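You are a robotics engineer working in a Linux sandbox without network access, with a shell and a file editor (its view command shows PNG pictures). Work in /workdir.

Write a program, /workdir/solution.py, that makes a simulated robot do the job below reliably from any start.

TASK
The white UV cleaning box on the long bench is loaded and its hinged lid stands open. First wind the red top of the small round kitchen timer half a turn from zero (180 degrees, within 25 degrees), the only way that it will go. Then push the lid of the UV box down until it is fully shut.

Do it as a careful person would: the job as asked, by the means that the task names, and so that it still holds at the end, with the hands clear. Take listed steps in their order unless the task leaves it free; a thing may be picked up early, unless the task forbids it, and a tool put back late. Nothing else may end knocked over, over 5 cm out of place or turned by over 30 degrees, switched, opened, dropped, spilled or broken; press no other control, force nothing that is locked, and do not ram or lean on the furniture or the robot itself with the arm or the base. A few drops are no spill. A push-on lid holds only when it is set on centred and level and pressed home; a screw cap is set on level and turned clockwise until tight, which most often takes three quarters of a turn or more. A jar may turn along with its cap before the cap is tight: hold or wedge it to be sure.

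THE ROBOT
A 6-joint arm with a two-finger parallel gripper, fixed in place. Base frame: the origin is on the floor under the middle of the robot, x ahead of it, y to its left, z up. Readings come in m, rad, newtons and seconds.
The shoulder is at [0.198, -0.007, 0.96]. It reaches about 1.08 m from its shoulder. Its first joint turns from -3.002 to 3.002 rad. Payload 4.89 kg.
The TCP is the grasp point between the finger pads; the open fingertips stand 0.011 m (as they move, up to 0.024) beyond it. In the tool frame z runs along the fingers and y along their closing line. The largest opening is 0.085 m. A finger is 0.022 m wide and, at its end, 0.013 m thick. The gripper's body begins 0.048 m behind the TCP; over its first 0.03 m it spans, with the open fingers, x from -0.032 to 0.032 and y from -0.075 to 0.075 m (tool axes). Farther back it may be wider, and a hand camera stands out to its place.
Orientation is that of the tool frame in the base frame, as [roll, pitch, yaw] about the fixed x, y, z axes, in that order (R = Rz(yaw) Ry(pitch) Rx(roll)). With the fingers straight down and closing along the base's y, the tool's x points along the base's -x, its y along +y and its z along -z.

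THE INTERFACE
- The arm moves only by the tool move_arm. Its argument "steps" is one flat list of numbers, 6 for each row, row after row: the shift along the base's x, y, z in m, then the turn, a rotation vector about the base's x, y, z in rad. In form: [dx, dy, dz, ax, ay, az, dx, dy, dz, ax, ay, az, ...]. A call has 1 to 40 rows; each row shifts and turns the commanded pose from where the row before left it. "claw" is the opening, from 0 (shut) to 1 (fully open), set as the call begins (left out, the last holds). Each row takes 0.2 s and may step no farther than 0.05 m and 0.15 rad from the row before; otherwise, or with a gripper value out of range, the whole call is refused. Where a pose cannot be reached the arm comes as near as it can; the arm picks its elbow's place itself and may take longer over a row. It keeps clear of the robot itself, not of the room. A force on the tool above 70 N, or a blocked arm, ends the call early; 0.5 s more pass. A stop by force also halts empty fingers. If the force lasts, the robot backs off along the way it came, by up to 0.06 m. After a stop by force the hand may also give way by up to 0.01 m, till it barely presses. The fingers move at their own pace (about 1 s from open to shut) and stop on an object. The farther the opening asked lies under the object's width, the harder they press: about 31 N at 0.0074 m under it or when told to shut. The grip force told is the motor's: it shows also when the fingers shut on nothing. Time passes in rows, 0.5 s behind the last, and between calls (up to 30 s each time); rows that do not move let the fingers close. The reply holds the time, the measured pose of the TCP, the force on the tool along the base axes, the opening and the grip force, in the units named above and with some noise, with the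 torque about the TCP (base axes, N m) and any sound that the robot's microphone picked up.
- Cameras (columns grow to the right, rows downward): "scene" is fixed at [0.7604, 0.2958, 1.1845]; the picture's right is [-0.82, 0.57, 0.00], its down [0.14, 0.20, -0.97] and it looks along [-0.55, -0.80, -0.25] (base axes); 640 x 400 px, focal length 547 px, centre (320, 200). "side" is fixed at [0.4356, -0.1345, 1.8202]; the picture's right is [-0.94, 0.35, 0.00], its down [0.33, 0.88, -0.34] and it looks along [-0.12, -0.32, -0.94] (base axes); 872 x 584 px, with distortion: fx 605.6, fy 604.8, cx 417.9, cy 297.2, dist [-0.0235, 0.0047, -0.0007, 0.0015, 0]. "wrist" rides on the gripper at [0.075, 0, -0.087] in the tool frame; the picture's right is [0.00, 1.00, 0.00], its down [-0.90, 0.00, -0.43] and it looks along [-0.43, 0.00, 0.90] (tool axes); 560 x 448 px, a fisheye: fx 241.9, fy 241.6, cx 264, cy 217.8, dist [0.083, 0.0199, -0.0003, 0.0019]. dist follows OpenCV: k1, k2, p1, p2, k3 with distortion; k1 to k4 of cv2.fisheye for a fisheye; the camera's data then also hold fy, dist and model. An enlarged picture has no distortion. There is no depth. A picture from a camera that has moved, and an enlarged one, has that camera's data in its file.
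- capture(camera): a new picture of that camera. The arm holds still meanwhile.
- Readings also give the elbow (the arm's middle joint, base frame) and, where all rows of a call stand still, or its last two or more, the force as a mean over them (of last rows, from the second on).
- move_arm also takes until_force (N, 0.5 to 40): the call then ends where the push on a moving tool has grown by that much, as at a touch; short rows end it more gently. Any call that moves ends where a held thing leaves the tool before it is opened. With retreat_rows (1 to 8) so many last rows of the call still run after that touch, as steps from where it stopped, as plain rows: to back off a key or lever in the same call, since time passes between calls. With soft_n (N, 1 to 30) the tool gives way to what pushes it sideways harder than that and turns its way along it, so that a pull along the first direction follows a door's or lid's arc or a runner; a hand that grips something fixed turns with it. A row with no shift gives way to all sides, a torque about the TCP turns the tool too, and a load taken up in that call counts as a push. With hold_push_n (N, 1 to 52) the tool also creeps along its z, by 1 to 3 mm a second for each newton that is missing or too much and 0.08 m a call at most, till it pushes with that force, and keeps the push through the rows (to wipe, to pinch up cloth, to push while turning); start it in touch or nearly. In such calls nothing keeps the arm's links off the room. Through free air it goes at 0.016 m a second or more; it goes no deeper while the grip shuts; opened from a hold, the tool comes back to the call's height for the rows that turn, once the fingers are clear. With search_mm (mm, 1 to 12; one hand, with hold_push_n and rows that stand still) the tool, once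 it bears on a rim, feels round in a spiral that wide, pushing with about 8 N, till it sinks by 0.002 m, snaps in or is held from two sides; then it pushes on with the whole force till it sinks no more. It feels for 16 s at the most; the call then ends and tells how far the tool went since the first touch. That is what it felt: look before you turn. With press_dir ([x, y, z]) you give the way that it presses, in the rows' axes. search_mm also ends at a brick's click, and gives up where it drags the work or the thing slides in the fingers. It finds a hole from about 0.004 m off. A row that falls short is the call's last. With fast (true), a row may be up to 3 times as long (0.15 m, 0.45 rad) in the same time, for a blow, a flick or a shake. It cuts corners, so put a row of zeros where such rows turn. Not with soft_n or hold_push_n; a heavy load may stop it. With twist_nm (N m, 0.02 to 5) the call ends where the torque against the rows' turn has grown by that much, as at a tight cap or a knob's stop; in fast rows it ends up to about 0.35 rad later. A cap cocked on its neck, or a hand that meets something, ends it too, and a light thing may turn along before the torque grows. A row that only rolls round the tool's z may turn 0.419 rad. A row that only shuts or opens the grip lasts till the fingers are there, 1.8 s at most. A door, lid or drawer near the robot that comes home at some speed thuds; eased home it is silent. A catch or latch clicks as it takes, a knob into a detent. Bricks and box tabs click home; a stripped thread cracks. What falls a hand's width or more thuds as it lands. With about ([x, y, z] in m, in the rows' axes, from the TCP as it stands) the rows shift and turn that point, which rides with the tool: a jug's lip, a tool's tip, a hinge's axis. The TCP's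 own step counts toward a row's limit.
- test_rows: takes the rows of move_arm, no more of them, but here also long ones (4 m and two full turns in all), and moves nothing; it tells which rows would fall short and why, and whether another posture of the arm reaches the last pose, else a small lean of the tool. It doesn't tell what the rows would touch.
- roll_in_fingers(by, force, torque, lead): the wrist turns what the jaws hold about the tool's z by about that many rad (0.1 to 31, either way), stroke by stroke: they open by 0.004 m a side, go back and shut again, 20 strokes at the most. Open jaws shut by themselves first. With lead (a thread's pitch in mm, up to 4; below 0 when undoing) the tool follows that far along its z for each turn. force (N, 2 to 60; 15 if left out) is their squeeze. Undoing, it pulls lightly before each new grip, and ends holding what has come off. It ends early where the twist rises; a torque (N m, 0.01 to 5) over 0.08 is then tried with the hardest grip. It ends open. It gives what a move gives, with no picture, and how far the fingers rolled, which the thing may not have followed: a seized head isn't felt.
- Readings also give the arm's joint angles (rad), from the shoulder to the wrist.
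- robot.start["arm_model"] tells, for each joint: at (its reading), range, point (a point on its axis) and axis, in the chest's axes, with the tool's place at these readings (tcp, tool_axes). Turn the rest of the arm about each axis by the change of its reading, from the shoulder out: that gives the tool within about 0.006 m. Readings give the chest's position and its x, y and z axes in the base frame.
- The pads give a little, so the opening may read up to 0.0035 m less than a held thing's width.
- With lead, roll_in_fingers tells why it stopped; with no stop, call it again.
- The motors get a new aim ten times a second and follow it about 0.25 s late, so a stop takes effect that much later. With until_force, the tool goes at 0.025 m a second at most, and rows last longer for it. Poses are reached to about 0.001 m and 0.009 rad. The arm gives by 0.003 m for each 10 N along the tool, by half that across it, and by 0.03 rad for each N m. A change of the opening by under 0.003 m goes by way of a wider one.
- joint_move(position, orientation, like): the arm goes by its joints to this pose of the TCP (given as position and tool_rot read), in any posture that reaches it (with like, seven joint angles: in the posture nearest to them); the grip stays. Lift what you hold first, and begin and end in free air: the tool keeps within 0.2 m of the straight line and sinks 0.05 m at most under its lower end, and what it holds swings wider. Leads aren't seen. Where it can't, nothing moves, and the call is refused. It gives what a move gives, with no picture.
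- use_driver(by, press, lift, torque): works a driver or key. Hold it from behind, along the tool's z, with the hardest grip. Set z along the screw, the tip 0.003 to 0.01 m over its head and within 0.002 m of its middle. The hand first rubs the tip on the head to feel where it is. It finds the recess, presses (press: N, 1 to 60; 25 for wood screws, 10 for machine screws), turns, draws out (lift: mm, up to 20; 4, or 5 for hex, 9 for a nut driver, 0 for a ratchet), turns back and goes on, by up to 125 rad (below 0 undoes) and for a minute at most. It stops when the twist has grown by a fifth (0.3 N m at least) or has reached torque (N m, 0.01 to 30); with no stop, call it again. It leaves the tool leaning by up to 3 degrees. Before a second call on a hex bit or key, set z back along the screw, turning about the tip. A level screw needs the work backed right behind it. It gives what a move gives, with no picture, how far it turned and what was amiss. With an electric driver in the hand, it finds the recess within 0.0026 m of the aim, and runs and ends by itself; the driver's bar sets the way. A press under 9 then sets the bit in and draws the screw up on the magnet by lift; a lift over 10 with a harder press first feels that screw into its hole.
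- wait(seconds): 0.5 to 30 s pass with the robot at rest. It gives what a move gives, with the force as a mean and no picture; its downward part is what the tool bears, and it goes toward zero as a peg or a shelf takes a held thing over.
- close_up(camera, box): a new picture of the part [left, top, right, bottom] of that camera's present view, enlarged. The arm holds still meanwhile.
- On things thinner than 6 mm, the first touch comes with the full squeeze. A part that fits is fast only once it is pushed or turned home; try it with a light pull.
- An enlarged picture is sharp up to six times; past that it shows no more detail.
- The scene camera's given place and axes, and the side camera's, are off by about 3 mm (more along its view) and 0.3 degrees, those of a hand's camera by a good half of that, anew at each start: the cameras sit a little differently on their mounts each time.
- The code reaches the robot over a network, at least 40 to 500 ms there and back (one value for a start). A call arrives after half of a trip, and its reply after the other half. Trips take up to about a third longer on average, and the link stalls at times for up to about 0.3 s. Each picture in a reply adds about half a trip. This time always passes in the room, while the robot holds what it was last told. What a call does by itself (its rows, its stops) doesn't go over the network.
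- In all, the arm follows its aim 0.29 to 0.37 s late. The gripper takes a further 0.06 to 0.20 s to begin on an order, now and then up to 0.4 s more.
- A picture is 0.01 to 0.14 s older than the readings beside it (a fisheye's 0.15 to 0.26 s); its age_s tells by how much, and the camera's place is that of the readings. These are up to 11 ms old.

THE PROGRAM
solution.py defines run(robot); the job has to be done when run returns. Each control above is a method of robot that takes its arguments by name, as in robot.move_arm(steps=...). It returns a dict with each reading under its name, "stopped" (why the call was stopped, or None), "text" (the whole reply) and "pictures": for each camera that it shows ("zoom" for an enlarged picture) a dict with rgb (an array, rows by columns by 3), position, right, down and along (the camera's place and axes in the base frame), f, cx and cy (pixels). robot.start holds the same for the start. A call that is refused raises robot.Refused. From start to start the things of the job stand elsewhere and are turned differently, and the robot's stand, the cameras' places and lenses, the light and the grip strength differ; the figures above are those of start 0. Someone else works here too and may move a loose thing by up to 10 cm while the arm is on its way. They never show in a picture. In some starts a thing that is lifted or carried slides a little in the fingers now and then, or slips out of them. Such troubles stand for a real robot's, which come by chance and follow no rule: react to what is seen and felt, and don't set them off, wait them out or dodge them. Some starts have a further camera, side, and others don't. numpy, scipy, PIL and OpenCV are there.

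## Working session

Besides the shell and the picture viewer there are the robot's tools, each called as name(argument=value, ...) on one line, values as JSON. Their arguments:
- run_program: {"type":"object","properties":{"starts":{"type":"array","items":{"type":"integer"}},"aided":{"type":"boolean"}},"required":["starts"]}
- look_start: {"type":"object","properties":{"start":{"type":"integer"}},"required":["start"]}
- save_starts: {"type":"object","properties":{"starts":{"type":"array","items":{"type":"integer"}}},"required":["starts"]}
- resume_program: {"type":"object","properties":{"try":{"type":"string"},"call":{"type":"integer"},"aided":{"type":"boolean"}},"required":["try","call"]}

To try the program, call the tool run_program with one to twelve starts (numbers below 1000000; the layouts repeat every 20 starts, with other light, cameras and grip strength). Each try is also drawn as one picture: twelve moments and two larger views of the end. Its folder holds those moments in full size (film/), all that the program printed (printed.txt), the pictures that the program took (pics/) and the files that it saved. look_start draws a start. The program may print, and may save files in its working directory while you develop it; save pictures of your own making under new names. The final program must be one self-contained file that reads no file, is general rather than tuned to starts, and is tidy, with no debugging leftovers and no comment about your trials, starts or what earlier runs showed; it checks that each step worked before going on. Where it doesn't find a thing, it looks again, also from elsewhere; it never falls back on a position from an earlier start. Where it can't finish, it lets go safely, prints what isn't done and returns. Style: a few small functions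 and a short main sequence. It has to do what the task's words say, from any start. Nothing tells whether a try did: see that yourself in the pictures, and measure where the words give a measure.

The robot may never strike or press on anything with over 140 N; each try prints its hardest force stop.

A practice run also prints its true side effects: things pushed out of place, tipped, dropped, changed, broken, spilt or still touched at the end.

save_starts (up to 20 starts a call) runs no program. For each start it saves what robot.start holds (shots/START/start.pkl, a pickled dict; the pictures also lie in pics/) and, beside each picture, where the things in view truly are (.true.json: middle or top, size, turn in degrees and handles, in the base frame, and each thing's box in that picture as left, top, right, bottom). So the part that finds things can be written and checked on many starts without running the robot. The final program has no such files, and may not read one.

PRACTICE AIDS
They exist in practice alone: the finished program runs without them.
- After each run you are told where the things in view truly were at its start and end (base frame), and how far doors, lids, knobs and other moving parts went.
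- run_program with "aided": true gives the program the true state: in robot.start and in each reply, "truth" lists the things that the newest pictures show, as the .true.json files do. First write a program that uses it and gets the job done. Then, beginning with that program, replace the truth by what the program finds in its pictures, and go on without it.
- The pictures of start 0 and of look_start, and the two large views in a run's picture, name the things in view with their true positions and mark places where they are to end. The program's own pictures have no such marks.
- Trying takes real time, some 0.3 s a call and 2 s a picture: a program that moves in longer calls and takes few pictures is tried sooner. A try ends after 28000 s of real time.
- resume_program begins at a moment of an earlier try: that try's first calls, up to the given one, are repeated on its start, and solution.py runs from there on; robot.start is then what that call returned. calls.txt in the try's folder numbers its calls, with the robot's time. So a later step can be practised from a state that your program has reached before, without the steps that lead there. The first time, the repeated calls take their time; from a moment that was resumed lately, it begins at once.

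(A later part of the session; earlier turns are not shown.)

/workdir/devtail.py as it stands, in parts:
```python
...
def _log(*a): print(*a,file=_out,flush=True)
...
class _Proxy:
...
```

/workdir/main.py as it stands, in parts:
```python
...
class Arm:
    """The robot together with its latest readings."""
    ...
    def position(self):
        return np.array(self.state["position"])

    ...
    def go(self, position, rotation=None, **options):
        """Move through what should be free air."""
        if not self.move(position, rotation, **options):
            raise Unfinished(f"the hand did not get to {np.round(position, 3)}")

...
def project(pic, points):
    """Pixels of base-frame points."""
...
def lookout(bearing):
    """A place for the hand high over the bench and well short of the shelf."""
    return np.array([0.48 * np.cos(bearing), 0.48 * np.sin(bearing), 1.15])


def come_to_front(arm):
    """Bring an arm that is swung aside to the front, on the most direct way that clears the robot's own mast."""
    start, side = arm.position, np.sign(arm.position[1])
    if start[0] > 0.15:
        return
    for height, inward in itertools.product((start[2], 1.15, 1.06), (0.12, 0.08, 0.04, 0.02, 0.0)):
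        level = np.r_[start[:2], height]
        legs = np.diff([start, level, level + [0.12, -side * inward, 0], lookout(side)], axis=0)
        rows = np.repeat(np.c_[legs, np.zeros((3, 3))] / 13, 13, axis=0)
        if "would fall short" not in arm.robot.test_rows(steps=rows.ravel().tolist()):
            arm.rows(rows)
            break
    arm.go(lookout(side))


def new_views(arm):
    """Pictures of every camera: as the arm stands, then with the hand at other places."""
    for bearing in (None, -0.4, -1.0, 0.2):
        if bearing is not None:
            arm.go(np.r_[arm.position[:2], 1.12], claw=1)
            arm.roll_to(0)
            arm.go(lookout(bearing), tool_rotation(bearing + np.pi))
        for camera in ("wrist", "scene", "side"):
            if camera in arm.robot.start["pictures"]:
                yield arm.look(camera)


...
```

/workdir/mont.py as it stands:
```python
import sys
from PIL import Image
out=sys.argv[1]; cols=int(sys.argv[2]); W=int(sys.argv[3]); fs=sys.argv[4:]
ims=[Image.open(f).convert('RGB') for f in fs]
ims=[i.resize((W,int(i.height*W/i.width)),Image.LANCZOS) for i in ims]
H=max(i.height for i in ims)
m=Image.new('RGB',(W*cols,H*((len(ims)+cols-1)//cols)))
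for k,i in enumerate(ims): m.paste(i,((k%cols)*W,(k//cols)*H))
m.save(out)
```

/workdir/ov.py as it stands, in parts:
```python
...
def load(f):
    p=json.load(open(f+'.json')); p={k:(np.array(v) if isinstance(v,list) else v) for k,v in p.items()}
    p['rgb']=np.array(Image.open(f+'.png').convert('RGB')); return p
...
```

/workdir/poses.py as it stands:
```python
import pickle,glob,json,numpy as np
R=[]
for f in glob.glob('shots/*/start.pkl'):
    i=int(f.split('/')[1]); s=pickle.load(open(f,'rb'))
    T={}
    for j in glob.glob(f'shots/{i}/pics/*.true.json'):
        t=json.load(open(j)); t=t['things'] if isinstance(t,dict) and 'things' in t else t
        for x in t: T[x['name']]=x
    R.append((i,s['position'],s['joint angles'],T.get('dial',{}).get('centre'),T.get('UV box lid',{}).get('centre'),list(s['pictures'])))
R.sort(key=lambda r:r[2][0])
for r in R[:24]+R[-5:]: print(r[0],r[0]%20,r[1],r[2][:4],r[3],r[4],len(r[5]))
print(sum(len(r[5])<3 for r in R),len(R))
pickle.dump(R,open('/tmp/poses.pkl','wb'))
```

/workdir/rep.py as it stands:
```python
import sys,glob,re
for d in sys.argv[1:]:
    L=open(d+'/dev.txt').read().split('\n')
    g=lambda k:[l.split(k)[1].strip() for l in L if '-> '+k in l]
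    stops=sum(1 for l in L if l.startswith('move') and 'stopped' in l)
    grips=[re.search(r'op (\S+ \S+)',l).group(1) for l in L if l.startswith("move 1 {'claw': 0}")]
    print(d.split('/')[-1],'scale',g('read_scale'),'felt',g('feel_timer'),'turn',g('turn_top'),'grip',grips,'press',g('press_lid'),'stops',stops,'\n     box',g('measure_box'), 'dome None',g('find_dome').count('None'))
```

run_program(starts=[112,247,38,21,277,228])

```text
start 112: the program ran to its end; ended at 111 s after 63 calls; force stops 0; side effects: none; picture: runs/017_start112/film.png
truly, at the start (base frame, m): dial middle [0.423, -0.347, 0.803], turned to 0.0 degrees (shut 0.0, open 355.0); UV box lid middle [0.365, -0.78, 0.937], turned to 70.0 degrees (shut 0.0, open 100.0); shelf lamp switch middle [-0.014, -0.904, 1.243], turned to 7.0 degrees (shut -7.0, open 7.0); ceiling light switch middle [0.013, -0.904, 1.243], turned to 7.0 degrees (shut -7.0, open 7.0)
truly, at the end (base frame, m): dial middle [0.424, -0.349, 0.803], turned to 180.3 degrees (shut 0.0, open 355.0); UV box lid middle [0.365, -0.724, 0.867], turned to -0.0 degrees (shut 0.0, open 100.0); UV box start button middle [0.305, -0.647, 0.804], slid to -0.0 (shut 0.0, open 0.003); small funnel middle [0.365, -0.725, 0.8], turned 180.0 degrees; cotton bud middle [0.306, -0.786, 1.275], turned 179.0 degrees; blue wiping cloth middle [0.322, -0.528, 0.758]; cotton bud middle [0.305, -0.793, 1.275], turned 180.0 degrees; UV box middle [0.365, -0.725, 0.807], turned 180.0 degrees; pink mixing spatula middle [0.465, -0.528, 0.757], turned -96.0 degrees; cotton bud box middle [0.305, -0.81, 1.283], turned 180.0 degrees; cotton bud box lid middle [0.305, -0.81, 1.298], turned 180.0 degrees; white stir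 bar middle [0.56, -0.505, 0.767], turned -150.0 degrees; trinket dish middle [0.56, -0.505, 0.767], turned 180.0 degrees; kitchen timer middle [0.424, -0.349, 0.772], turned 11.0 degrees; UV box plug middle [0.49, -0.906, 1.045], turned 180.0 degrees; stir knob middle [0.615, -0.636, 0.788], turned to 0.0 degrees (shut 0.0, open 180.0)
truly, parts that move: dial turns from 0 (shut) to 355 (open) degrees: 0 at the start, 0 to 186.8 on the way, 180.3 at the end; UV box lid turns from 0 (shut) to 100 (open) degrees: 70 at the start, -0 to 70 on the way, -0 at the end; shelf lamp switch turns from -7 (shut) to 7 (open) degrees: 7 at the start, 7 to 7 on the way, 7 at the end; ceiling light switch turns from -7 (shut) to 7 (open) degrees: 7 at the start, 7 to 7 on the way, 7 at the end; UV box start button slides from 0 (shut) to 3 (open) mm: -0 at the start, -0 to -0 on the way, -0 at the end; stir knob turns from 0 (shut) to 180 (open) degrees: 0 at the start, 0 to 0 on the way, 0 at the end; heat knob turns from 0 (shut) to 180 (open) degrees: 0 at the start, 0 to 0 on the way, 0 at the end; kitchen scale tare button slides from 0 (shut) to 2 (open) mm: -0 at the start, -0 to -0 on the way, -0 at the end
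Timer wound to 185 degrees by its scale
Lid pushed shut

start 247: the program ran to its end; ended at 108 s after 64 calls; force stops 0; side effects: none; picture: runs/017_start247/film.png
truly, at the start (base frame, m): dial middle [0.351, -0.321, 0.803], turned to 0.0 degrees (shut 0.0, open 355.0); UV box lid middle [0.365, -0.73, 0.937], turned to 70.0 degrees (shut 0.0, open 100.0); shelf lamp switch middle [-0.014, -0.854, 1.243], turned to 7.0 degrees (shut -7.0, open 7.0); ceiling light switch middle [0.013, -0.854, 1.243], turned to 7.0 degrees (shut -7.0, open 7.0)
truly, at the end (base frame, m): dial middle [0.352, -0.323, 0.803], turned to 180.6 degrees (shut 0.0, open 355.0); UV box lid middle [0.365, -0.674, 0.867], turned to -0.0 degrees (shut 0.0, open 100.0); UV box start button middle [0.305, -0.597, 0.804], slid to -0.0 (shut 0.0, open 0.003); small funnel middle [0.365, -0.675, 0.8], turned 180.0 degrees; cotton bud middle [0.306, -0.736, 1.275], turned 179.0 degrees; blue wiping cloth middle [0.322, -0.478, 0.758]; cotton bud middle [0.305, -0.743, 1.275], turned 180.0 degrees; UV box middle [0.365, -0.675, 0.807], turned 180.0 degrees; pink mixing spatula middle [0.465, -0.478, 0.757], turned -96.0 degrees; cotton bud box middle [0.305, -0.76, 1.283], turned 180.0 degrees; cotton bud box lid middle [0.305, -0.76, 1.298], turned 180.0 degrees; kitchen timer middle [0.352, -0.323, 0.772], turned -89.0 degrees; UV box plug middle [0.49, -0.856, 1.045], turned 180.0 degrees; white stir bar middle [0.56, -0.455, 0.767], turned -150.0 degrees; trinket dish middle [0.56, -0.455, 0.767], turned 180.0 degrees; stir knob middle [0.615, -0.586, 0.788], turned to 0.0 degrees (shut 0.0, open 180.0)
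truly, parts that move: dial turns from 0 (shut) to 355 (open) degrees: 0 at the start, 0 to 186.9 on the way, 180.6 at the end; UV box lid turns from 0 (shut) to 100 (open) degrees: 70 at the start, -0 to 70 on the way, -0 at the end; shelf lamp switch turns from -7 (shut) to 7 (open) degrees: 7 at the start, 7 to 7 on the way, 7 at the end; ceiling light switch turns from -7 (shut) to 7 (open) degrees: 7 at the start, 7 to 7 on the way, 7 at the end; UV box start button slides from 0 (shut) to 3 (open) mm: -0 at the start, -0 to -0 on the way, -0 at the end; stir knob turns from 0 (shut) to 180 (open) degrees: 0 at the start, 0 to 0 on the way, 0 at the end; heat knob turns from 0 (shut) to 180 (open) degrees: 0 at the start, 0 to 0 on the way, 0 at the end
Timer wound to 185 degrees by its scale
Lid pushed shut

start 38: the program ran to its end; ended at 9 s after 18 calls; force stops 0; side effects: none; picture: runs/017_start38/film.png
truly, at the start (base frame, m): dial middle [0.361, -0.353, 0.803], turned to 0.0 degrees (shut 0.0, open 355.0); UV box lid middle [0.365, -0.78, 0.937], turned to 70.0 degrees (shut 0.0, open 100.0); shelf lamp switch middle [-0.014, -0.904, 1.243], turned to 7.0 degrees (shut -7.0, open 7.0); ceiling light switch middle [0.013, -0.904, 1.243], turned to 7.0 degrees (shut -7.0, open 7.0); cotton bud middle [0.306, -0.786, 1.275], turned 179.0 degrees; cotton bud middle [0.305, -0.793, 1.275], turned 180.0 degrees; cotton bud middle [0.304, -0.8, 1.275], turned -179.0 degrees; cotton bud box lid middle [0.305, -0.81, 1.298], turned 180.0 degrees; cotton bud middle [0.306, -0.807, 1.275], turned 179.0 degrees; cotton bud box middle [0.305, -0.81, 1.283], turned 180.0 degrees
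truly, at the end (base frame, m): dial middle [0.361, -0.353, 0.803], turned to 0.0 degrees (shut 0.0, open 355.0); UV box lid middle [0.365, -0.78, 0.937], turned to 70.0 degrees (shut 0.0, open 100.0); shelf lamp switch middle [-0.014, -0.904, 1.243], turned to 7.0 degrees (shut -7.0, open 7.0); ceiling light switch middle [0.013, -0.904, 1.243], turned to 7.0 degrees (shut -7.0, open 7.0); cotton bud middle [0.306, -0.786, 1.275], turned 179.0 degrees; cotton bud middle [0.305, -0.793, 1.275], turned 180.0 degrees; cotton bud middle [0.304, -0.8, 1.275], turned -179.0 degrees; cotton bud middle [0.306, -0.807, 1.275], turned 179.0 degrees; cotton bud box lid middle [0.305, -0.81, 1.298], turned 180.0 degrees; cotton bud box middle [0.305, -0.81, 1.283], turned 180.0 degrees; cotton bud middle [0.305, -0.814, 1.275], turned 180.0 degrees; cotton bud middle [0.304, -0.82, 1.275], turned -179.0 degrees
truly, parts that move: dial turns from 0 (shut) to 355 (open) degrees: 0 at the start, 0 to 0 on the way, 0 at the end; UV box lid turns from 0 (shut) to 100 (open) degrees: 70 at the start, 70 to 70 on the way, 70 at the end; shelf lamp switch turns from -7 (shut) to 7 (open) degrees: 7 at the start, 7 to 7 on the way, 7 at the end; ceiling light switch turns from -7 (shut) to 7 (open) degrees: 7 at the start, 7 to 7 on the way, 7 at the end
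Not done: winding the timer and shutting the lid (the hand did not get to [ 0.259 -0.404  1.15 ])

start 21: the program ran to its end; ended at 126 s after 61 calls; force stops 0; side effects: none; picture: runs/017_start21/film.png
truly, at the start (base frame, m): dial middle [0.592, -0.275, 0.803], turned to 0.0 degrees (shut 0.0, open 355.0); UV box lid middle [0.365, -0.73, 0.937], turned to 70.0 degrees (shut 0.0, open 100.0); shelf lamp switch middle [-0.014, -0.854, 1.243], turned to 7.0 degrees (shut -7.0, open 7.0); ceiling light switch middle [0.013, -0.854, 1.243], turned to 7.0 degrees (shut -7.0, open 7.0); cotton bud middle [0.304, -0.75, 1.275], turned -179.0 degrees; cotton bud middle [0.305, -0.743, 1.275], turned 180.0 degrees; cotton bud box middle [0.305, -0.76, 1.283], turned 180.0 degrees; cotton bud middle [0.306, -0.736, 1.275], turned 179.0 degrees; cotton bud box lid middle [0.305, -0.76, 1.298], turned 180.0 degrees
truly, at the end (base frame, m): dial middle [0.594, -0.275, 0.803], turned to 179.3 degrees (shut 0.0, open 355.0); UV box lid middle [0.365, -0.674, 0.867], turned to -0.0 degrees (shut 0.0, open 100.0); UV box start button middle [0.305, -0.597, 0.804], slid to -0.0 (shut 0.0, open 0.003); small funnel middle [0.365, -0.675, 0.8], turned 180.0 degrees; blue wiping cloth middle [0.322, -0.478, 0.758]; cotton bud middle [0.306, -0.736, 1.275], turned 179.0 degrees; cotton bud middle [0.305, -0.743, 1.275], turned 180.0 degrees; UV box middle [0.365, -0.675, 0.807], turned 180.0 degrees; cotton bud middle [0.304, -0.75, 1.275], turned -179.0 degrees; pink mixing spatula middle [0.465, -0.478, 0.757], turned -96.0 degrees; cotton bud box middle [0.305, -0.76, 1.283], turned 180.0 degrees; cotton bud box lid middle [0.305,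 -0.76, 1.298], turned 180.0 degrees; white stir bar middle [0.56, -0.455, 0.767], turned -150.0 degrees; trinket dish middle [0.56, -0.455, 0.767], turned 180.0 degrees; UV box plug middle [0.49, -0.856, 1.045], turned 180.0 degrees; stir knob middle [0.615, -0.586, 0.788], turned to 0.0 degrees (shut 0.0, open 180.0)
truly, parts that move: dial turns from 0 (shut) to 355 (open) degrees: 0 at the start, 0 to 186.6 on the way, 179.3 at the end; UV box lid turns from 0 (shut) to 100 (open) degrees: 70 at the start, -0 to 70 on the way, -0 at the end; shelf lamp switch turns from -7 (shut) to 7 (open) degrees: 7 at the start, 7 to 7 on the way, 7 at the end; ceiling light switch turns from -7 (shut) to 7 (open) degrees: 7 at the start, 7 to 7 on the way, 7 at the end; UV box start button slides from 0 (shut) to 3 (open) mm: -0 at the start, -0 to -0 on the way, -0 at the end; kitchen scale tare button slides from 0 (shut) to 2 (open) mm: -0 at the start, -0 to -0 on the way, -0 at the end; stir knob turns from 0 (shut) to 180 (open) degrees: 0 at the start, 0 to 0 on the way, 0 at the end; heat knob turns from 0 (shut) to 180 (open) degrees: 0 at the start, 0 to 0 on the way, 0 at the end
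Timer wound to 185 degrees by its scale
Lid pushed shut

start 277: the program ran to its end; ended at 112 s after 61 calls; force stops 0; side effects: none; picture: runs/017_start277/film.png
truly, at the start (base frame, m): dial middle [0.392, -0.167, 0.803], turned to 0.0 degrees (shut 0.0, open 355.0); UV box lid middle [0.365, -0.73, 0.937], turned to 70.0 degrees (shut 0.0, open 100.0); shelf lamp switch middle [-0.014, -0.854, 1.243], turned to 7.0 degrees (shut -7.0, open 7.0); ceiling light switch middle [0.013, -0.854, 1.243], turned to 7.0 degrees (shut -7.0, open 7.0); cotton bud middle [0.305, -0.743, 1.275], turned 180.0 degrees; cotton bud box middle [0.305, -0.76, 1.283], turned 180.0 degrees; cotton bud middle [0.306, -0.736, 1.275], turned 179.0 degrees; cotton bud box lid middle [0.305, -0.76, 1.298], turned 180.0 degrees
truly, at the end (base frame, m): dial middle [0.391, -0.17, 0.803], turned to 173.0 degrees (shut 0.0, open 355.0); UV box lid middle [0.365, -0.674, 0.867], turned to -0.0 degrees (shut 0.0, open 100.0); UV box start button middle [0.305, -0.597, 0.804], slid to -0.0 (shut 0.0, open 0.003); cotton bud middle [0.306, -0.736, 1.275], turned 179.0 degrees; small funnel middle [0.365, -0.675, 0.8], turned 180.0 degrees; cotton bud middle [0.305, -0.743, 1.275], turned 180.0 degrees; blue wiping cloth middle [0.322, -0.478, 0.758]; UV box middle [0.365, -0.675, 0.807], turned 180.0 degrees; pink mixing spatula middle [0.465, -0.478, 0.757], turned -96.0 degrees; cotton bud box middle [0.305, -0.76, 1.283], turned 180.0 degrees; cotton bud box lid middle [0.305, -0.76, 1.298], turned 180.0 degrees; UV box plug middle [0.49, -0.856, 1.045], turned 180.0 degrees; white stir bar middle [0.56, -0.455, 0.767], turned -150.0 degrees;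 trinket dish middle [0.56, -0.455, 0.767], turned 180.0 degrees; stir knob middle [0.615, -0.586, 0.788], turned to 0.0 degrees (shut 0.0, open 180.0); spray bottle middle [0.46, -0.76, 1.405], turned 180.0 degrees
truly, parts that move: dial turns from 0 (shut) to 355 (open) degrees: 0 at the start, 0 to 179.6 on the way, 173 at the end; UV box lid turns from 0 (shut) to 100 (open) degrees: 70 at the start, -0 to 70 on the way, -0 at the end; shelf lamp switch turns from -7 (shut) to 7 (open) degrees: 7 at the start, 7 to 7 on the way, 7 at the end; ceiling light switch turns from -7 (shut) to 7 (open) degrees: 7 at the start, 7 to 7 on the way, 7 at the end; UV box start button slides from 0 (shut) to 3 (open) mm: -0 at the start, -0 to -0 on the way, -0 at the end; stir knob turns from 0 (shut) to 180 (open) degrees: 0 at the start, 0 to 0 on the way, 0 at the end; heat knob turns from 0 (shut) to 180 (open) degrees: 0 at the start, 0 to 0 on the way, 0 at the end
Timer wound to 179 degrees by its scale
Lid pushed shut

start 228: the program ran to its end; ended at 109 s after 61 calls; force stops 0; side effects: none; picture: runs/017_start228/film.png
truly, at the start (base frame, m): dial middle [0.489, -0.338, 0.803], turned to 0.0 degrees (shut 0.0, open 355.0); UV box lid middle [0.365, -0.73, 0.937], turned to 70.0 degrees (shut 0.0, open 100.0); shelf lamp switch middle [-0.014, -0.854, 1.243], turned to 7.0 degrees (shut -7.0, open 7.0); ceiling light switch middle [0.013, -0.854, 1.243], turned to 7.0 degrees (shut -7.0, open 7.0); cotton bud middle [0.306, -0.736, 1.275], turned 179.0 degrees; cotton bud middle [0.305, -0.743, 1.275], turned 180.0 degrees; cotton bud box middle [0.305, -0.76, 1.283], turned 180.0 degrees; cotton bud box lid middle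 [0.305, -0.76, 1.298], turned 180.0 degrees
truly, at the end (base frame, m): dial middle [0.488, -0.343, 0.803], turned to 173.0 degrees (shut 0.0, open 355.0); UV box lid middle [0.365, -0.674, 0.867], turned to -0.0 degrees (shut 0.0, open 100.0); UV box start button middle [0.305, -0.597, 0.804], slid to -0.0 (shut 0.0, open 0.003); small funnel middle [0.365, -0.675, 0.8], turned 180.0 degrees; cotton bud middle [0.306, -0.736, 1.275], turned 179.0 degrees; blue wiping cloth middle [0.322, -0.478, 0.758]; cotton bud middle [0.305, -0.743, 1.275], turned 180.0 degrees; UV box middle [0.365, -0.675, 0.807], turned 180.0 degrees; pink mixing spatula middle [0.465, -0.478, 0.757], turned -96.0 degrees; cotton bud box middle [0.305, -0.76, 1.283], turned 180.0 degrees; cotton bud box lid middle [0.305, -0.76, 1.298], turned 180.0 degrees; kitchen timer middle [0.488, -0.343, 0.772], turned -138.0 degrees; white stir bar middle [0.56, -0.455, 0.767], turned -150.0 degrees; trinket dish middle [0.56, -0.455, 0.767], turned 180.0 degrees; UV box plug middle [0.49, -0.856, 1.045], turned 180.0 degrees; stir knob middle [0.615, -0.586, 0.788], turned to 0.0 degrees (shut 0.0, open 180.0)
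truly, parts that move: dial turns from 0 (shut) to 355 (open) degrees: 0 at the start, 0 to 179.4 on the way, 173 at the end; UV box lid turns from 0 (shut) to 100 (open) degrees: 70 at the start, -0 to 70 on the way, -0 at the end; shelf lamp switch turns from -7 (shut) to 7 (open) degrees: 7 at the start, 7 to 7 on the way, 7 at the end; ceiling light switch turns from -7 (shut) to 7 (open) degrees: 7 at the start, 7 to 7 on the way, 7 at the end; UV box start button slides from 0 (shut) to 3 (open) mm: -0 at the start, -0 to -0 on the way, -0 at the end; stir knob turns from 0 (shut) to 180 (open) degrees: 0 at the start, 0 to 0 on the way, 0 at the end; heat knob turns from 0 (shut) to 180 (open) degrees: 0 at the start, 0 to 0 on the way, 0 at the end; kitchen scale tare button slides from 0 (shut) to 2 (open) mm: -0 at the start, -0 to -0 on the way, -0 at the end
Timer wound to 179 degrees by its scale
Lid pushed shut
```

```bash
cd /workdir && cat runs/017_start38/dev.txt; python3 rep.py runs/017_start277 runs/017_start228; python3 - <<'EOF'
import pickle,glob,numpy as np,sys
sys.path.insert(0,'.')
from main import project
for f in sorted(glob.glob('shots/*/start.pkl')):
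    s=pickle.load(open(f,'rb'))
    for c,p in s['pictures'].items():
        for P in ([-0.05,-0.13,1.55],):
            P=np.array(P)
            if (P-p['position'])@p['along']<0.05: continue
            px=project({k:(np.array(v) if isinstance(v,list) else v) for k,v in p.items()},P)
            h,w=p['rgb'].shape[:2]
            if 0<px[0]<w and 0<px[1]<h: print(f,c,px.round(),p['position'])
EOF
```

```text
test_rows would fall short: row 14, 15, 16, 17, 18
test_rows would fall short: row 14, 15, 16, 17, 18
test_rows would fall short: row 14, 15, 16, 17, 18
test_rows would fall short: row 15, 16, 17, 18, 19
test_rows would fall short: row 15, 16, 17, 18, 19
test_rows would fall short: row 5, 6, 7, 8, 9, 10,
test_rows would fall short: row 5, 6, 7, 8, 9, 10,
test_rows would fall short: row 5, 6, 7, 8, 9, 10,
test_rows would fall short: row 5, 6, 7, 8, 9, 10,
test_rows would fall short: row 5, 6, 7, 8, 9, 10,
test_rows would fall short: row 3, 4, 5, 6, 7, 8, 
test_rows would fall short: row 3, 4, 5, 6, 7, 8, 
test_rows would fall short: row 3, 4, 5, 6, 7, 8, 
test_rows would fall short: row 3, 4, 5, 6, 7, 8, 
test_rows would fall short: row 3, 4, 5, 6, 7, 8, 
move 11 {} t 6.7 [-0.0415, -0.5392, 1.3113] [-3.142, 0.0, -3.141] F [-0.1, 0.1, -0.1] op 0.085 0.0 j -2.002  ["out of reach, approached as far as the arm can: row 1 (row 1: the arm would meet the robot's body; short by 0.022 m and 0.0 rad)"]
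move 1 {'claw': 1} t 7.9 [-0.0417, -0.5393, 1.3112] [-3.142, 0.0, -3.141] F [0.2, -0.5, 0.3] op 0.085 0.1 j -2.004  []
move 18 {'until_force': 15} t 9.1 [-0.0417, -0.5393, 1.3112] [-3.142, 0.0, -3.141] F [0.0, -0.3, 0.3] op 0.085 0.1 j -2.004  ["out of reach, approached as far as the arm can: row 1 (row 1: the arm would meet the robot's body; short by 0.005 m and 0.0 rad)"]
017_start277 scale ['1', '179'] felt ['[ 0.3925 -0.1674  0.8033]'] turn ['186.8988'] grip ['0.0616 37.6'] press ['0.0002'] stops 2 
     box ['[ 0.3656 -0.755   0.8618  0.005   1.2209]', '[ 0.365  -0.7562  0.8618  0.0045  0.0041]'] dome None 0
017_start228 scale ['1', '179'] felt ['[ 0.4884 -0.3386  0.8034]'] turn ['187.4145'] grip ['0.0614 26.6'] press ['-0.0001'] stops 2 
     box ['[ 0.3628 -0.7531  0.8619  0.0016  1.2173]', '[ 0.363  -0.7556  0.8619  0.0023  0.0004]'] dome None 0
shots/202/start.pkl side [855. 245.] [0.4486 0.095  2.1589]
shots/257/start.pkl side [798. 576.] [ 0.1669 -0.0843  1.8755]
```

```bash
cd /workdir && python3 mont.py /tmp/m.png 2 700 shots/202/pics/000_side.png shots/257/pics/000_side.png; grep -n -A9 "roll\|move 1 {'claw': 0}" runs/017_start277/dev.txt | grep move | cut -c1-220 | head; grep -A5 "move 1 {'claw': 0}" runs/017_start112/dev.txt | cut -c1-220
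```

```text
38:move 1 {'claw': 0} t 39.5 [0.3907, -0.1681, 0.8143] [3.138, -0.002, -2.341] F [-0.5, -0.1, 0.4] op 0.0616 37.6 j -1.639  []
39-move 4 {'hold_push_n': 12} t 41.0 [0.3907, -0.1682, 0.8142] [3.138, -0.002, -2.341] F [-2.1, 1.5, 11.6] op 0.0616 37.6 j -1.639  []
40-move 25 {'hold_push_n': 12, 'twist_nm': 0.6} t 46.7 [0.3923, -0.1694, 0.8146] [3.136, 0.003, 0.684] F [1.6, -2.9, 13.2] op 0.0616 37.2 j 1.623  []
41-move 1 {'claw': 1} t 48.4 [0.3923, -0.1693, 0.8146] [3.138, 0.003, 0.683] F [-0.4, -0.5, 0.1] op 0.0851 0.0 j 1.623  []
42-move 3 {} t 49.7 [0.3908, -0.1679, 0.8639] [3.138, 0.003, 0.683] F [0.1, 0.0, -0.9] op 0.0851 0.1 j 1.621  []
46-move 2 {'claw': 1} t 51.0 [0.3913, -0.1708, 0.8702] [3.138, 0.003, 0.683] F [0.5, 0.2, -0.6] op 0.0851 0.0 j 1.616  []
move 1 {'claw': 0} t 39.0 [0.4233, -0.3486, 0.8147] [3.14, 0.005, -2.543] F [-0.9, -0.3, 0.5] op 0.0615 25.1 j -1.634  []
move 4 {'hold_push_n': 12} t 40.5 [0.4234, -0.3487, 0.8147] [3.14, 0.005, -2.543] F [-1.2, 2.4, 12.6] op 0.0615 26.0 j -1.634  []
move 25 {'hold_push_n': 12, 'twist_nm': 0.6} t 46.3 [0.4237, -0.3486, 0.8147] [3.14, 0.007, 0.482] F [-0.4, 0.0, 12.7] op 0.0615 25.9 j 1.63  []
move 1 {'claw': 1} t 48.0 [0.4237, -0.3486, 0.8147] [3.14, 0.007, 0.482] F [0.9, -0.2, 0.0] op 0.0846 0.1 j 1.63  []
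move 3 {} t 49.3 [0.4229, -0.3484, 0.8637] [3.14, 0.007, 0.482] F [0.4, 0.5, 0.9] op 0.0846 0.0 j 1.628  []
  -> turn_top 187.0134
```

View /tmp/m.png

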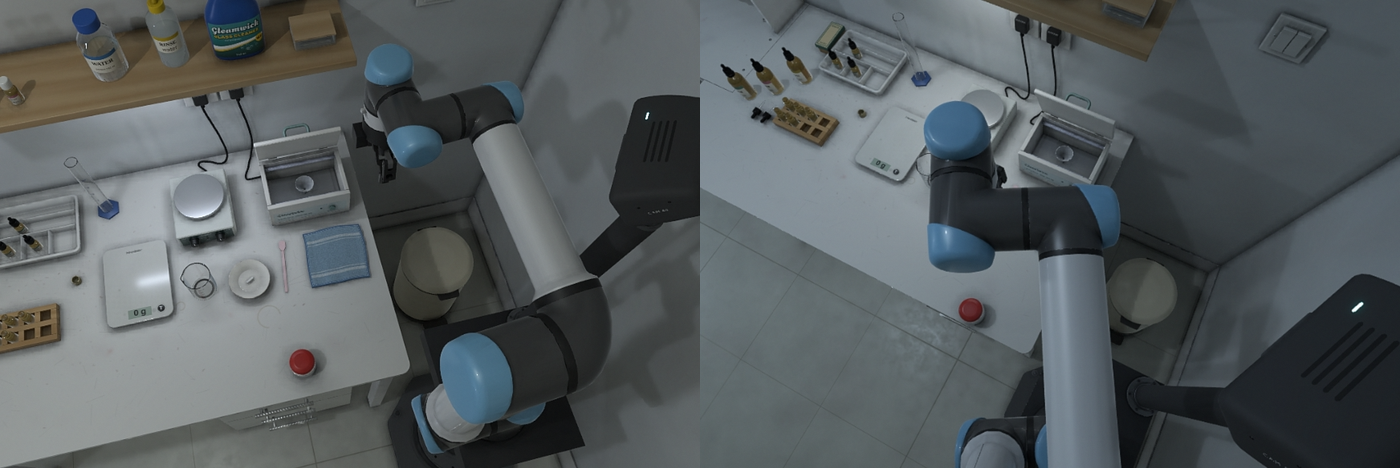

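save_starts(starts=[318,338,358,378,398,418,438,458,478,498,312,332,352,372,392,412,432,452,472,492])

```text
shots/318: start.pkl, pics/000_scene.true.json, pics/000_wrist.true.json, pics/000_side.true.json
shots/338: start.pkl, pics/000_scene.true.json, pics/000_wrist.true.json, pics/000_side.true.json
shots/358: start.pkl, pics/000_scene.true.json, pics/000_wrist.true.json, pics/000_side.true.json
shots/378: start.pkl, pics/000_scene.true.json, pics/000_wrist.true.json, pics/000_side.true.json
shots/398: start.pkl, pics/000_scene.true.json, pics/000_wrist.true.json, pics/000_side.true.json
shots/418: start.pkl, pics/000_scene.true.json, pics/000_wrist.true.json, pics/000_side.true.json
shots/438: start.pkl, pics/000_scene.true.json, pics/000_wrist.true.json, pics/000_side.true.json
shots/458: start.pkl, pics/000_scene.true.json, pics/000_wrist.true.json, pics/000_side.true.json
shots/478: start.pkl, pics/000_scene.true.json, pics/000_wrist.true.json, pics/000_side.true.json
shots/498: start.pkl, pics/000_scene.true.json, pics/000_wrist.true.json, pics/000_side.true.json
shots/312: start.pkl, pics/000_scene.true.json, pics/000_wrist.true.json, pics/000_side.true.json
shots/332: start.pkl, pics/000_scene.true.json, pics/000_wrist.true.json, pics/000_side.true.json
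shots/352: start.pkl, pics/000_scene.true.json, pics/000_wrist.true.json, pics/000_side.true.json
shots/372: start.pkl, pics/000_scene.true.json, pics/000_wrist.true.json, pics/000_side.true.json
shots/392: start.pkl, pics/000_scene.true.json, pics/000_wrist.true.json, pics/000_side.true.json
shots/412: start.pkl, pics/000_scene.true.json, pics/000_wrist.true.json, pics/000_side.true.json
shots/432: start.pkl, pics/000_scene.true.json, pics/000_wrist.true.json, pics/000_side.true.json
shots/452: start.pkl, pics/000_scene.true.json, pics/000_wrist.true.json, pics/000_side.true.json
shots/472: start.pkl, pics/000_scene.true.json, pics/000_wrist.true.json, pics/000_side.true.json
shots/492: start.pkl, pics/000_scene.true.json, pics/000_wrist.true.json, pics/000_side.true.json
```

save_starts(starts=[307,327,347,367,387,407,427,447,467,487,317,337,357,377,397,313,333,353,373,393])

```text
shots/307: start.pkl, pics/000_scene.true.json, pics/000_wrist.true.json, pics/000_side.true.json
shots/327: start.pkl, pics/000_scene.true.json, pics/000_wrist.true.json, pics/000_side.true.json
shots/347: start.pkl, pics/000_scene.true.json, pics/000_wrist.true.json, pics/000_side.true.json
shots/367: start.pkl, pics/000_scene.true.json, pics/000_wrist.true.json, pics/000_side.true.json
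shots/387: start.pkl, pics/000_scene.true.json, pics/000_wrist.true.json, pics/000_side.true.json
shots/407: start.pkl, pics/000_scene.true.json, pics/000_wrist.true.json, pics/000_side.true.json
shots/427: start.pkl, pics/000_scene.true.json, pics/000_wrist.true.json, pics/000_side.true.json
shots/447: start.pkl, pics/000_scene.true.json, pics/000_wrist.true.json, pics/000_side.true.json
shots/467: start.pkl, pics/000_scene.true.json, pics/000_wrist.true.json, pics/000_side.true.json
shots/487: start.pkl, pics/000_scene.true.json, pics/000_wrist.true.json, pics/000_side.true.json
shots/317: start.pkl, pics/000_scene.true.json, pics/000_wrist.true.json, pics/000_side.true.json
shots/337: start.pkl, pics/000_scene.true.json, pics/000_wrist.true.json, pics/000_side.true.json
shots/357: start.pkl, pics/000_scene.true.json, pics/000_wrist.true.json, pics/000_side.true.json
shots/377: start.pkl, pics/000_scene.true.json, pics/000_wrist.true.json, pics/000_side.true.json
shots/397: start.pkl, pics/000_scene.true.json, pics/000_wrist.true.json, pics/000_side.true.json
shots/313: start.pkl, pics/000_scene.true.json, pics/000_wrist.true.json, pics/000_side.true.json
shots/333: start.pkl, pics/000_scene.true.json, pics/000_wrist.true.json, pics/000_side.true.json
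shots/353: start.pkl, pics/000_scene.true.json, pics/000_wrist.true.json, pics/000_side.true.json
shots/373: start.pkl, pics/000_scene.true.json, pics/000_wrist.true.json, pics/000_side.true.json
shots/393: start.pkl, pics/000_scene.true.json, pics/000_wrist.true.json, pics/000_side.true.json
```

save_starts(starts=[310,330,350,370,390,315,335,355,375,395,304,324,344,364,384,309,329,349,369,389])

```text
shots/310: start.pkl, pics/000_scene.true.json, pics/000_wrist.true.json, pics/000_side.true.json
shots/330: start.pkl, pics/000_scene.true.json, pics/000_wrist.true.json, pics/000_side.true.json
shots/350: start.pkl, pics/000_scene.true.json, pics/000_wrist.true.json, pics/000_side.true.json
shots/370: start.pkl, pics/000_scene.true.json, pics/000_wrist.true.json, pics/000_side.true.json
shots/390: start.pkl, pics/000_scene.true.json, pics/000_wrist.true.json, pics/000_side.true.json
shots/315: start.pkl, pics/000_scene.true.json, pics/000_wrist.true.json, pics/000_side.true.json
shots/335: start.pkl, pics/000_scene.true.json, pics/000_wrist.true.json, pics/000_side.true.json
shots/355: start.pkl, pics/000_scene.true.json, pics/000_wrist.true.json, pics/000_side.true.json
shots/375: start.pkl, pics/000_scene.true.json, pics/000_wrist.true.json, pics/000_side.true.json
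shots/395: start.pkl, pics/000_scene.true.json, pics/000_wrist.true.json, pics/000_side.true.json
shots/304: start.pkl, pics/000_scene.true.json, pics/000_wrist.true.json, pics/000_side.true.json
shots/324: start.pkl, pics/000_scene.true.json, pics/000_wrist.true.json, pics/000_side.true.json
shots/344: start.pkl, pics/000_scene.true.json, pics/000_wrist.true.json, pics/000_side.true.json
shots/364: start.pkl, pics/000_scene.true.json, pics/000_wrist.true.json, pics/000_side.true.json
shots/384: start.pkl, pics/000_scene.true.json, pics/000_wrist.true.json, pics/000_side.true.json
shots/309: start.pkl, pics/000_scene.true.json, pics/000_wrist.true.json, pics/000_side.true.json
shots/329: start.pkl, pics/000_scene.true.json, pics/000_wrist.true.json, pics/000_side.true.json
shots/349: start.pkl, pics/000_scene.true.json, pics/000_wrist.true.json, pics/000_side.true.json
shots/369: start.pkl, pics/000_scene.true.json, pics/000_wrist.true.json, pics/000_side.true.json
shots/389: start.pkl, pics/000_scene.true.json, pics/000_wrist.true.json, pics/000_side.true.json
```

```bash
cd /workdir && cat >> poses.py <<'EOF'
EOF
python3 poses.py >/dev/null; python3 - <<'EOF'
import pickle,numpy as np
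R=pickle.load(open('/tmp/poses.pkl','rb'))
print(len(R))
for r in R:
    p=r[1]
    if p[2]>1.245 or np.hypot(p[0]-0.06,p[1])>0.62 or r[2][0]<-1.975 or r[2][0]>0.1: print(r[0],r[0]%20,p,r[2][:4],r[4],len(r[5]))
EOF
```

```text
181
247 7 [-0.186, -0.753, 1.109] [-2.056, 0.78, 0.0, 0.56] [0.365, -0.73, 0.937] 3
38 18 [-0.0556, -0.5452, 1.3189] [-2.023, 0.229, 0.0, 0.845] [0.365, -0.78, 0.937] 3
112 12 [-0.158, -0.7596, 1.1089] [-2.019, 0.771, 0.0, 0.578] [0.365, -0.78, 0.937] 3
312 12 [-0.1578, -0.7596, 1.1088] [-2.019, 0.771, 0.0, 0.578] [0.365, -0.78, 0.937] 3
392 12 [-0.0181, -0.4739, 1.223] [-2.016, -0.054, 0.0, 1.417] [0.365, -0.78, 0.937] 3
407 7 [-0.1493, -0.7614, 1.1089] [-2.009, 0.768, 0.0, 0.583] [0.365, -0.73, 0.937] 3
427 7 [-0.0145, -0.4808, 1.2277] [-2.004, -0.035, 0.0, 1.389] [0.365, -0.73, 0.937] 3
227 7 [-0.0476, -0.5584, 1.2196] [-1.998, 0.164, 0.0, 1.196] [0.365, -0.73, 0.937] 3
228 8 [-0.0228, -0.5201, 1.134] [-1.986, 0.04, 0.0, 1.552] [0.365, -0.73, 0.937] 3
275 15 [-0.0397, -0.5587, 1.2009] [-1.984, 0.152, 0.0, 1.257] [0.365, -0.78, 0.937] 3
207 7 [-0.0052, -0.4875, 1.1375] [-1.979, -0.044, 0.0, 1.628] [0.365, -0.73, 0.937] 3
212 12 [-0.1203, -0.7663, 1.1376] [-1.972, 0.794, 0.0, 0.461] [0.365, -0.78, 0.937] 3
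18 18 [-0.1105, -0.7681, 1.1089] [-1.96, 0.756, 0.0, 0.606] [0.365, -0.78, 0.937] 3
21 1 [-0.1049, -0.7689, 1.1304] [-1.953, 0.778, 0.0, 0.508] [0.365, -0.73, 0.937] 3
335 15 [-0.0862, -0.771, 1.1473] [-1.929, 0.798, 0.0, 0.428] [0.365, -0.78, 0.937] 3
277 17 [-0.0775, -0.7721, 1.1088] [-1.918, 0.747, 0.0, 0.621] [0.365, -0.73, 0.937] 3
252 12 [-0.0752, -0.7723, 1.1088] [-1.915, 0.745, 0.0, 0.623] [0.365, -0.78, 0.937] 3
251 11 [0.428, 0.2045, 1.2346] [0.183, -0.19, 0.0, 1.504] [0.774, -0.329, 0.937] 3
```

```bash
cd /workdir && python3 - <<'EOF'
s=open('main.py').read()
old=s[s.index("def come_to_front(arm):"):s.index("def new_views(arm):")]
new='''def come_to_front(arm):
    """Bring an arm that is swung aside to the front, by a way on which it clears the robot's own mast."""
    start, side = arm.position, np.sign(arm.position[1])
    if start[0] > 0.15:
        return
    for inward, down in itertools.product((0.12, 0.08, 0.04, 0.02, 0.0), (0.0, 0.06, 0.12, 0.18)):
        via = start + [0.12, -side * inward, -down]
        legs = np.diff([start, via, lookout(side)], axis=0)
        rows = np.repeat(np.c_[legs, np.zeros((2, 3))] / 15, 15, axis=0)
        if via[2] > 1.04 and "would fall short" not in arm.robot.test_rows(steps=rows.ravel().tolist()):
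            arm.rows(rows)
            break
    arm.go(lookout(side))


'''
open('main.py','w').write(s.replace(old,new))
EOF
cat main.py devtail.py > solution.py; cat >> solution.py <<'EOF'
def run(robot):
    arm=Arm(_Proxy(robot))
    start, side = arm.position, -1
    for inward in (0.12, 0.08, 0.04, 0.02, 0.0):
        line=''
        for down in (0.0, 0.06, 0.12, 0.18):
            via = start + [0.12, -side * inward, -down]
            legs = np.diff([start, via, lookout(side)], axis=0)
            rows = np.repeat(np.c_[legs, np.zeros((2, 3))] / 15, 15, axis=0)
            line+= ' -' if via[2]<=1.04 else ' x' if "would fall short" in robot.test_rows(steps=rows.ravel().tolist()) else ' O'
        _log(inward,line)
    come_to_front(arm)
EOF
```

```text
(no output)
```

run_program(starts=[38,247,392,227,335,407])

```text
start 38: the program ran to its end; ended at 18 s after 26 calls; force stops 0; side effects: none; picture: runs/021_start38/film.png
truly, at the start (base frame, m): dial middle [0.361, -0.353, 0.803], turned to 0.0 degrees (shut 0.0, open 355.0); UV box lid middle [0.365, -0.78, 0.937], turned to 70.0 degrees (shut 0.0, open 100.0); shelf lamp switch middle [-0.014, -0.904, 1.243], turned to 7.0 degrees (shut -7.0, open 7.0); ceiling light switch middle [0.013, -0.904, 1.243], turned to 7.0 degrees (shut -7.0, open 7.0); cotton bud middle [0.306, -0.786, 1.275], turned 179.0 degrees; cotton bud middle [0.305, -0.793, 1.275], turned 180.0 degrees; cotton bud middle [0.304, -0.8, 1.275], turned -179.0 degrees; cotton bud box lid middle [0.305, -0.81, 1.298], turned 180.0 degrees; cotton bud middle [0.306, -0.807, 1.275], turned 179.0 degrees; cotton bud box middle [0.305, -0.81, 1.283], turned 180.0 degrees
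truly, at the end (base frame, m): dial middle [0.361, -0.353, 0.803], turned to 0.0 degrees (shut 0.0, open 355.0); UV box lid middle [0.365, -0.78, 0.937], turned to 70.0 degrees (shut 0.0, open 100.0); kitchen timer middle [0.361, -0.353, 0.772], turned 13.0 degrees; cotton bud middle [0.306, -0.786, 1.275], turned 179.0 degrees; cotton bud middle [0.305, -0.793, 1.275], turned 180.0 degrees; blue wiping cloth middle [0.322, -0.528, 0.758]; UV box start button middle [0.305, -0.647, 0.804], slid to -0.0 (shut 0.0, open 0.003); cotton bud box middle [0.305, -0.81, 1.283], turned 180.0 degrees; cotton bud box lid middle [0.305, -0.81, 1.298], turned 180.0 degrees
truly, parts that move: dial turns from 0 (shut) to 355 (open) degrees: 0 at the start, 0 to 0 on the way, 0 at the end; UV box lid turns from 0 (shut) to 100 (open) degrees: 70 at the start, 70 to 70 on the way, 70 at the end; shelf lamp switch turns from -7 (shut) to 7 (open) degrees: 7 at the start, 7 to 7 on the way, 7 at the end; ceiling light switch turns from -7 (shut) to 7 (open) degrees: 7 at the start, 7 to 7 on the way, 7 at the end; UV box start button slides from 0 (shut) to 3 (open) mm: -0 at the start, -0 to -0 on the way, -0 at the end

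start 247: the program ran to its end; ended at 9 s after 19 calls; force stops 0; side effects: none; picture: runs/021_start247/film.png
truly, at the start (base frame, m): dial middle [0.351, -0.321, 0.803], turned to 0.0 degrees (shut 0.0, open 355.0); UV box lid middle [0.365, -0.73, 0.937], turned to 70.0 degrees (shut 0.0, open 100.0); shelf lamp switch middle [-0.014, -0.854, 1.243], turned to 7.0 degrees (shut -7.0, open 7.0); ceiling light switch middle [0.013, -0.854, 1.243], turned to 7.0 degrees (shut -7.0, open 7.0)
truly, at the end (base frame, m): dial middle [0.351, -0.321, 0.803], turned to 0.0 degrees (shut 0.0, open 355.0); UV box lid middle [0.365, -0.73, 0.937], turned to 70.0 degrees (shut 0.0, open 100.0); cotton bud middle [0.306, -0.736, 1.275], turned 179.0 degrees; cotton bud middle [0.305, -0.743, 1.275], turned 180.0 degrees; cotton bud box middle [0.305, -0.76, 1.283], turned 180.0 degrees; cotton bud box lid middle [0.305, -0.76, 1.298], turned 180.0 degrees; kitchen timer middle [0.351, -0.321, 0.772], turned -89.0 degrees; UV box start button middle [0.305, -0.597, 0.804], slid to -0.0 (shut 0.0, open 0.003); blue wiping cloth middle [0.322, -0.478, 0.758]; small funnel middle [0.365, -0.675, 0.8], turned 180.0 degrees
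truly, parts that move: dial turns from 0 (shut) to 355 (open) degrees: 0 at the start, 0 to 0 on the way, 0 at the end; UV box lid turns from 0 (shut) to 100 (open) degrees: 70 at the start, 70 to 70 on the way, 70 at the end; shelf lamp switch turns from -7 (shut) to 7 (open) degrees: 7 at the start, 7 to 7 on the way, 7 at the end; ceiling light switch turns from -7 (shut) to 7 (open) degrees: 7 at the start, 7 to 7 on the way, 7 at the end; UV box start button slides from 0 (shut) to 3 (open) mm: -0 at the start, -0 to -0 on the way, -0 at the end

start 392: the program ran to its end; ended at 17 s after 32 calls; force stops 0; side effects: none; picture: runs/021_start392/film.png
truly, at the start (base frame, m): dial middle [0.423, -0.347, 0.803], turned to 0.0 degrees (shut 0.0, open 355.0); UV box lid middle [0.365, -0.78, 0.937], turned to 70.0 degrees (shut 0.0, open 100.0); shelf lamp switch middle [-0.014, -0.904, 1.243], turned to 7.0 degrees (shut -7.0, open 7.0); ceiling light switch middle [0.013, -0.904, 1.243], turned to 7.0 degrees (shut -7.0, open 7.0)
truly, at the end (base frame, m): dial middle [0.423, -0.347, 0.803], turned to 0.0 degrees (shut 0.0, open 355.0); UV box lid middle [0.365, -0.78, 0.937], turned to 70.0 degrees (shut 0.0, open 100.0); cotton bud middle [0.306, -0.786, 1.275], turned 179.0 degrees; cotton bud middle [0.305, -0.793, 1.275], turned 180.0 degrees; kitchen timer middle [0.423, -0.347, 0.772], turned 11.0 degrees; blue wiping cloth middle [0.322, -0.528, 0.758]; UV box start button middle [0.305, -0.647, 0.804], slid to -0.0 (shut 0.0, open 0.003); cotton bud box middle [0.305, -0.81, 1.283], turned 180.0 degrees; cotton bud box lid middle [0.305, -0.81, 1.298], turned 180.0 degrees; cotton bud middle [0.304, -0.82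, 1.275], turned -179.0 degrees; cotton bud middle [0.306, -0.827, 1.275], turned 179.0 degrees
truly, parts that move: dial turns from 0 (shut) to 355 (open) degrees: 0 at the start, 0 to 0 on the way, 0 at the end; UV box lid turns from 0 (shut) to 100 (open) degrees: 70 at the start, 70 to 70 on the way, 70 at the end; shelf lamp switch turns from -7 (shut) to 7 (open) degrees: 7 at the start, 7 to 7 on the way, 7 at the end; ceiling light switch turns from -7 (shut) to 7 (open) degrees: 7 at the start, 7 to 7 on the way, 7 at the end; UV box start button slides from 0 (shut) to 3 (open) mm: -0 at the start, -0 to -0 on the way, -0 at the end

start 227: the program ran to its end; ended at 9 s after 19 calls; force stops 0; side effects: none; picture: runs/021_start227/film.png
truly, at the start (base frame, m): dial middle [0.351, -0.321, 0.803], turned to 0.0 degrees (shut 0.0, open 355.0); UV box lid middle [0.365, -0.73, 0.937], turned to 70.0 degrees (shut 0.0, open 100.0); shelf lamp switch middle [-0.013, -0.854, 1.243], turned to 7.0 degrees (shut -7.0, open 7.0); ceiling light switch middle [0.014, -0.854, 1.243], turned to 7.0 degrees (shut -7.0, open 7.0); cotton bud middle [0.306, -0.736, 1.275], turned 179.0 degrees; cotton bud middle [0.305, -0.743, 1.275], turned 180.0 degrees; cotton bud box middle [0.305, -0.76, 1.283], turned 180.0 degrees; cotton bud box lid middle [0.305, -0.76, 1.298], turned 180.0 degrees
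truly, at the end (base frame, m): dial middle [0.351, -0.321, 0.803], turned to 0.0 degrees (shut 0.0, open 355.0); UV box lid middle [0.365, -0.73, 0.937], turned to 70.0 degrees (shut 0.0, open 100.0); cotton bud middle [0.306, -0.736, 1.275], turned 179.0 degrees; cotton bud middle [0.305, -0.743, 1.275], turned 180.0 degrees; cotton bud box middle [0.305, -0.76, 1.283], turned 180.0 degrees; cotton bud box lid middle [0.305, -0.76, 1.298], turned 180.0 degrees; kitchen timer middle [0.351, -0.321, 0.772], turned -89.0 degrees; UV box start button middle [0.305, -0.596, 0.804], slid to -0.0 (shut 0.0, open 0.003); blue wiping cloth middle [0.322, -0.478, 0.758]; small funnel middle [0.365, -0.675, 0.8], turned 180.0 degrees
truly, parts that move: dial turns from 0 (shut) to 355 (open) degrees: 0 at the start, 0 to 0 on the way, 0 at the end; UV box lid turns from 0 (shut) to 100 (open) degrees: 70 at the start, 70 to 70 on the way, 70 at the end; shelf lamp switch turns from -7 (shut) to 7 (open) degrees: 7 at the start, 7 to 7 on the way, 7 at the end; ceiling light switch turns from -7 (shut) to 7 (open) degrees: 7 at the start, 7 to 7 on the way, 7 at the end; UV box start button slides from 0 (shut) to 3 (open) mm: -0 at the start, -0 to -0 on the way, -0 at the end

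start 335: the program ran to its end; ended at 13 s after 13 calls; force stops 0; side effects: none; picture: runs/021_start335/film.png
truly, at the start (base frame, m): dial middle [0.403, -0.29, 0.803], turned to 0.0 degrees (shut 0.0, open 355.0); UV box lid middle [0.365, -0.78, 0.937], turned to 70.0 degrees (shut 0.0, open 100.0); shelf lamp switch middle [-0.014, -0.904, 1.243], turned to 7.0 degrees (shut -7.0, open 7.0); ceiling light switch middle [0.013, -0.904, 1.243], turned to 7.0 degrees (shut -7.0, open 7.0); cotton bud middle [0.304, -0.8, 1.275], turned -179.0 degrees; cotton bud middle [0.305, -0.793, 1.275], turned 180.0 degrees; cotton bud middle [0.306, -0.786, 1.275], turned 179.0 degrees; cotton bud box middle [0.305, -0.81, 1.283], turned 180.0 degrees; cotton bud box lid middle [0.305, -0.81, 1.298], turned 180.0 degrees
truly, at the end (base frame, m): dial middle [0.403, -0.29, 0.803], turned to 0.0 degrees (shut 0.0, open 355.0); UV box lid middle [0.365, -0.78, 0.937], turned to 70.0 degrees (shut 0.0, open 100.0); cotton bud middle [0.306, -0.786, 1.275], turned 179.0 degrees; cotton bud middle [0.305, -0.793, 1.275], turned 180.0 degrees; blue wiping cloth middle [0.322, -0.528, 0.758]; cotton bud middle [0.304, -0.8, 1.275], turned -179.0 degrees; kitchen timer middle [0.403, -0.29, 0.772], turned 165.0 degrees; UV box start button middle [0.305, -0.647, 0.804], slid to -0.0 (shut 0.0, open 0.003); cotton bud box middle [0.305, -0.81, 1.283], turned 180.0 degrees; cotton bud box lid middle [0.305, -0.81, 1.298], turned 180.0 degrees
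truly, parts that move: dial turns from 0 (shut) to 355 (open) degrees: 0 at the start, 0 to 0 on the way, 0 at the end; UV box lid turns from 0 (shut) to 100 (open) degrees: 70 at the start, 70 to 70 on the way, 70 at the end; shelf lamp switch turns from -7 (shut) to 7 (open) degrees: 7 at the start, 7 to 7 on the way, 7 at the end; ceiling light switch turns from -7 (shut) to 7 (open) degrees: 7 at the start, 7 to 7 on the way, 7 at the end; UV box start button slides from 0 (shut) to 3 (open) mm: -0 at the start, -0 to -0 on the way, -0 at the end

start 407: the program ran to its end; ended at 13 s after 15 calls; force stops 0; side effects: none; picture: runs/021_start407/film.png
truly, at the start (base frame, m): dial middle [0.351, -0.321, 0.803], turned to 0.0 degrees (shut 0.0, open 355.0); UV box lid middle [0.365, -0.73, 0.937], turned to 70.0 degrees (shut 0.0, open 100.0); shelf lamp switch middle [-0.014, -0.854, 1.243], turned to 7.0 degrees (shut -7.0, open 7.0); ceiling light switch middle [0.013, -0.854, 1.243], turned to 7.0 degrees (shut -7.0, open 7.0)
truly, at the end (base frame, m): dial middle [0.351, -0.321, 0.803], turned to 0.0 degrees (shut 0.0, open 355.0); UV box lid middle [0.365, -0.73, 0.937], turned to 70.0 degrees (shut 0.0, open 100.0); cotton bud middle [0.306, -0.736, 1.275], turned 179.0 degrees; cotton bud middle [0.305, -0.743, 1.275], turned 180.0 degrees; cotton bud middle [0.304, -0.75, 1.275], turned -179.0 degrees; cotton bud box middle [0.305, -0.76, 1.283], turned 180.0 degrees; cotton bud box lid middle [0.305, -0.76, 1.298], turned 180.0 degrees; kitchen timer middle [0.351, -0.321, 0.772], turned -89.0 degrees; UV box start button middle [0.305, -0.597, 0.804], slid to -0.0 (shut 0.0, open 0.003); blue wiping cloth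 middle [0.322, -0.478, 0.758]; small funnel middle [0.365, -0.675, 0.8], turned 180.0 degrees
truly, parts that move: dial turns from 0 (shut) to 355 (open) degrees: 0 at the start, 0 to 0 on the way, 0 at the end; UV box lid turns from 0 (shut) to 100 (open) degrees: 70 at the start, 70 to 70 on the way, 70 at the end; shelf lamp switch turns from -7 (shut) to 7 (open) degrees: 7 at the start, 7 to 7 on the way, 7 at the end; ceiling light switch turns from -7 (shut) to 7 (open) degrees: 7 at the start, 7 to 7 on the way, 7 at the end; UV box start button slides from 0 (shut) to 3 (open) mm: -0 at the start, -0 to -0 on the way, -0 at the end
```

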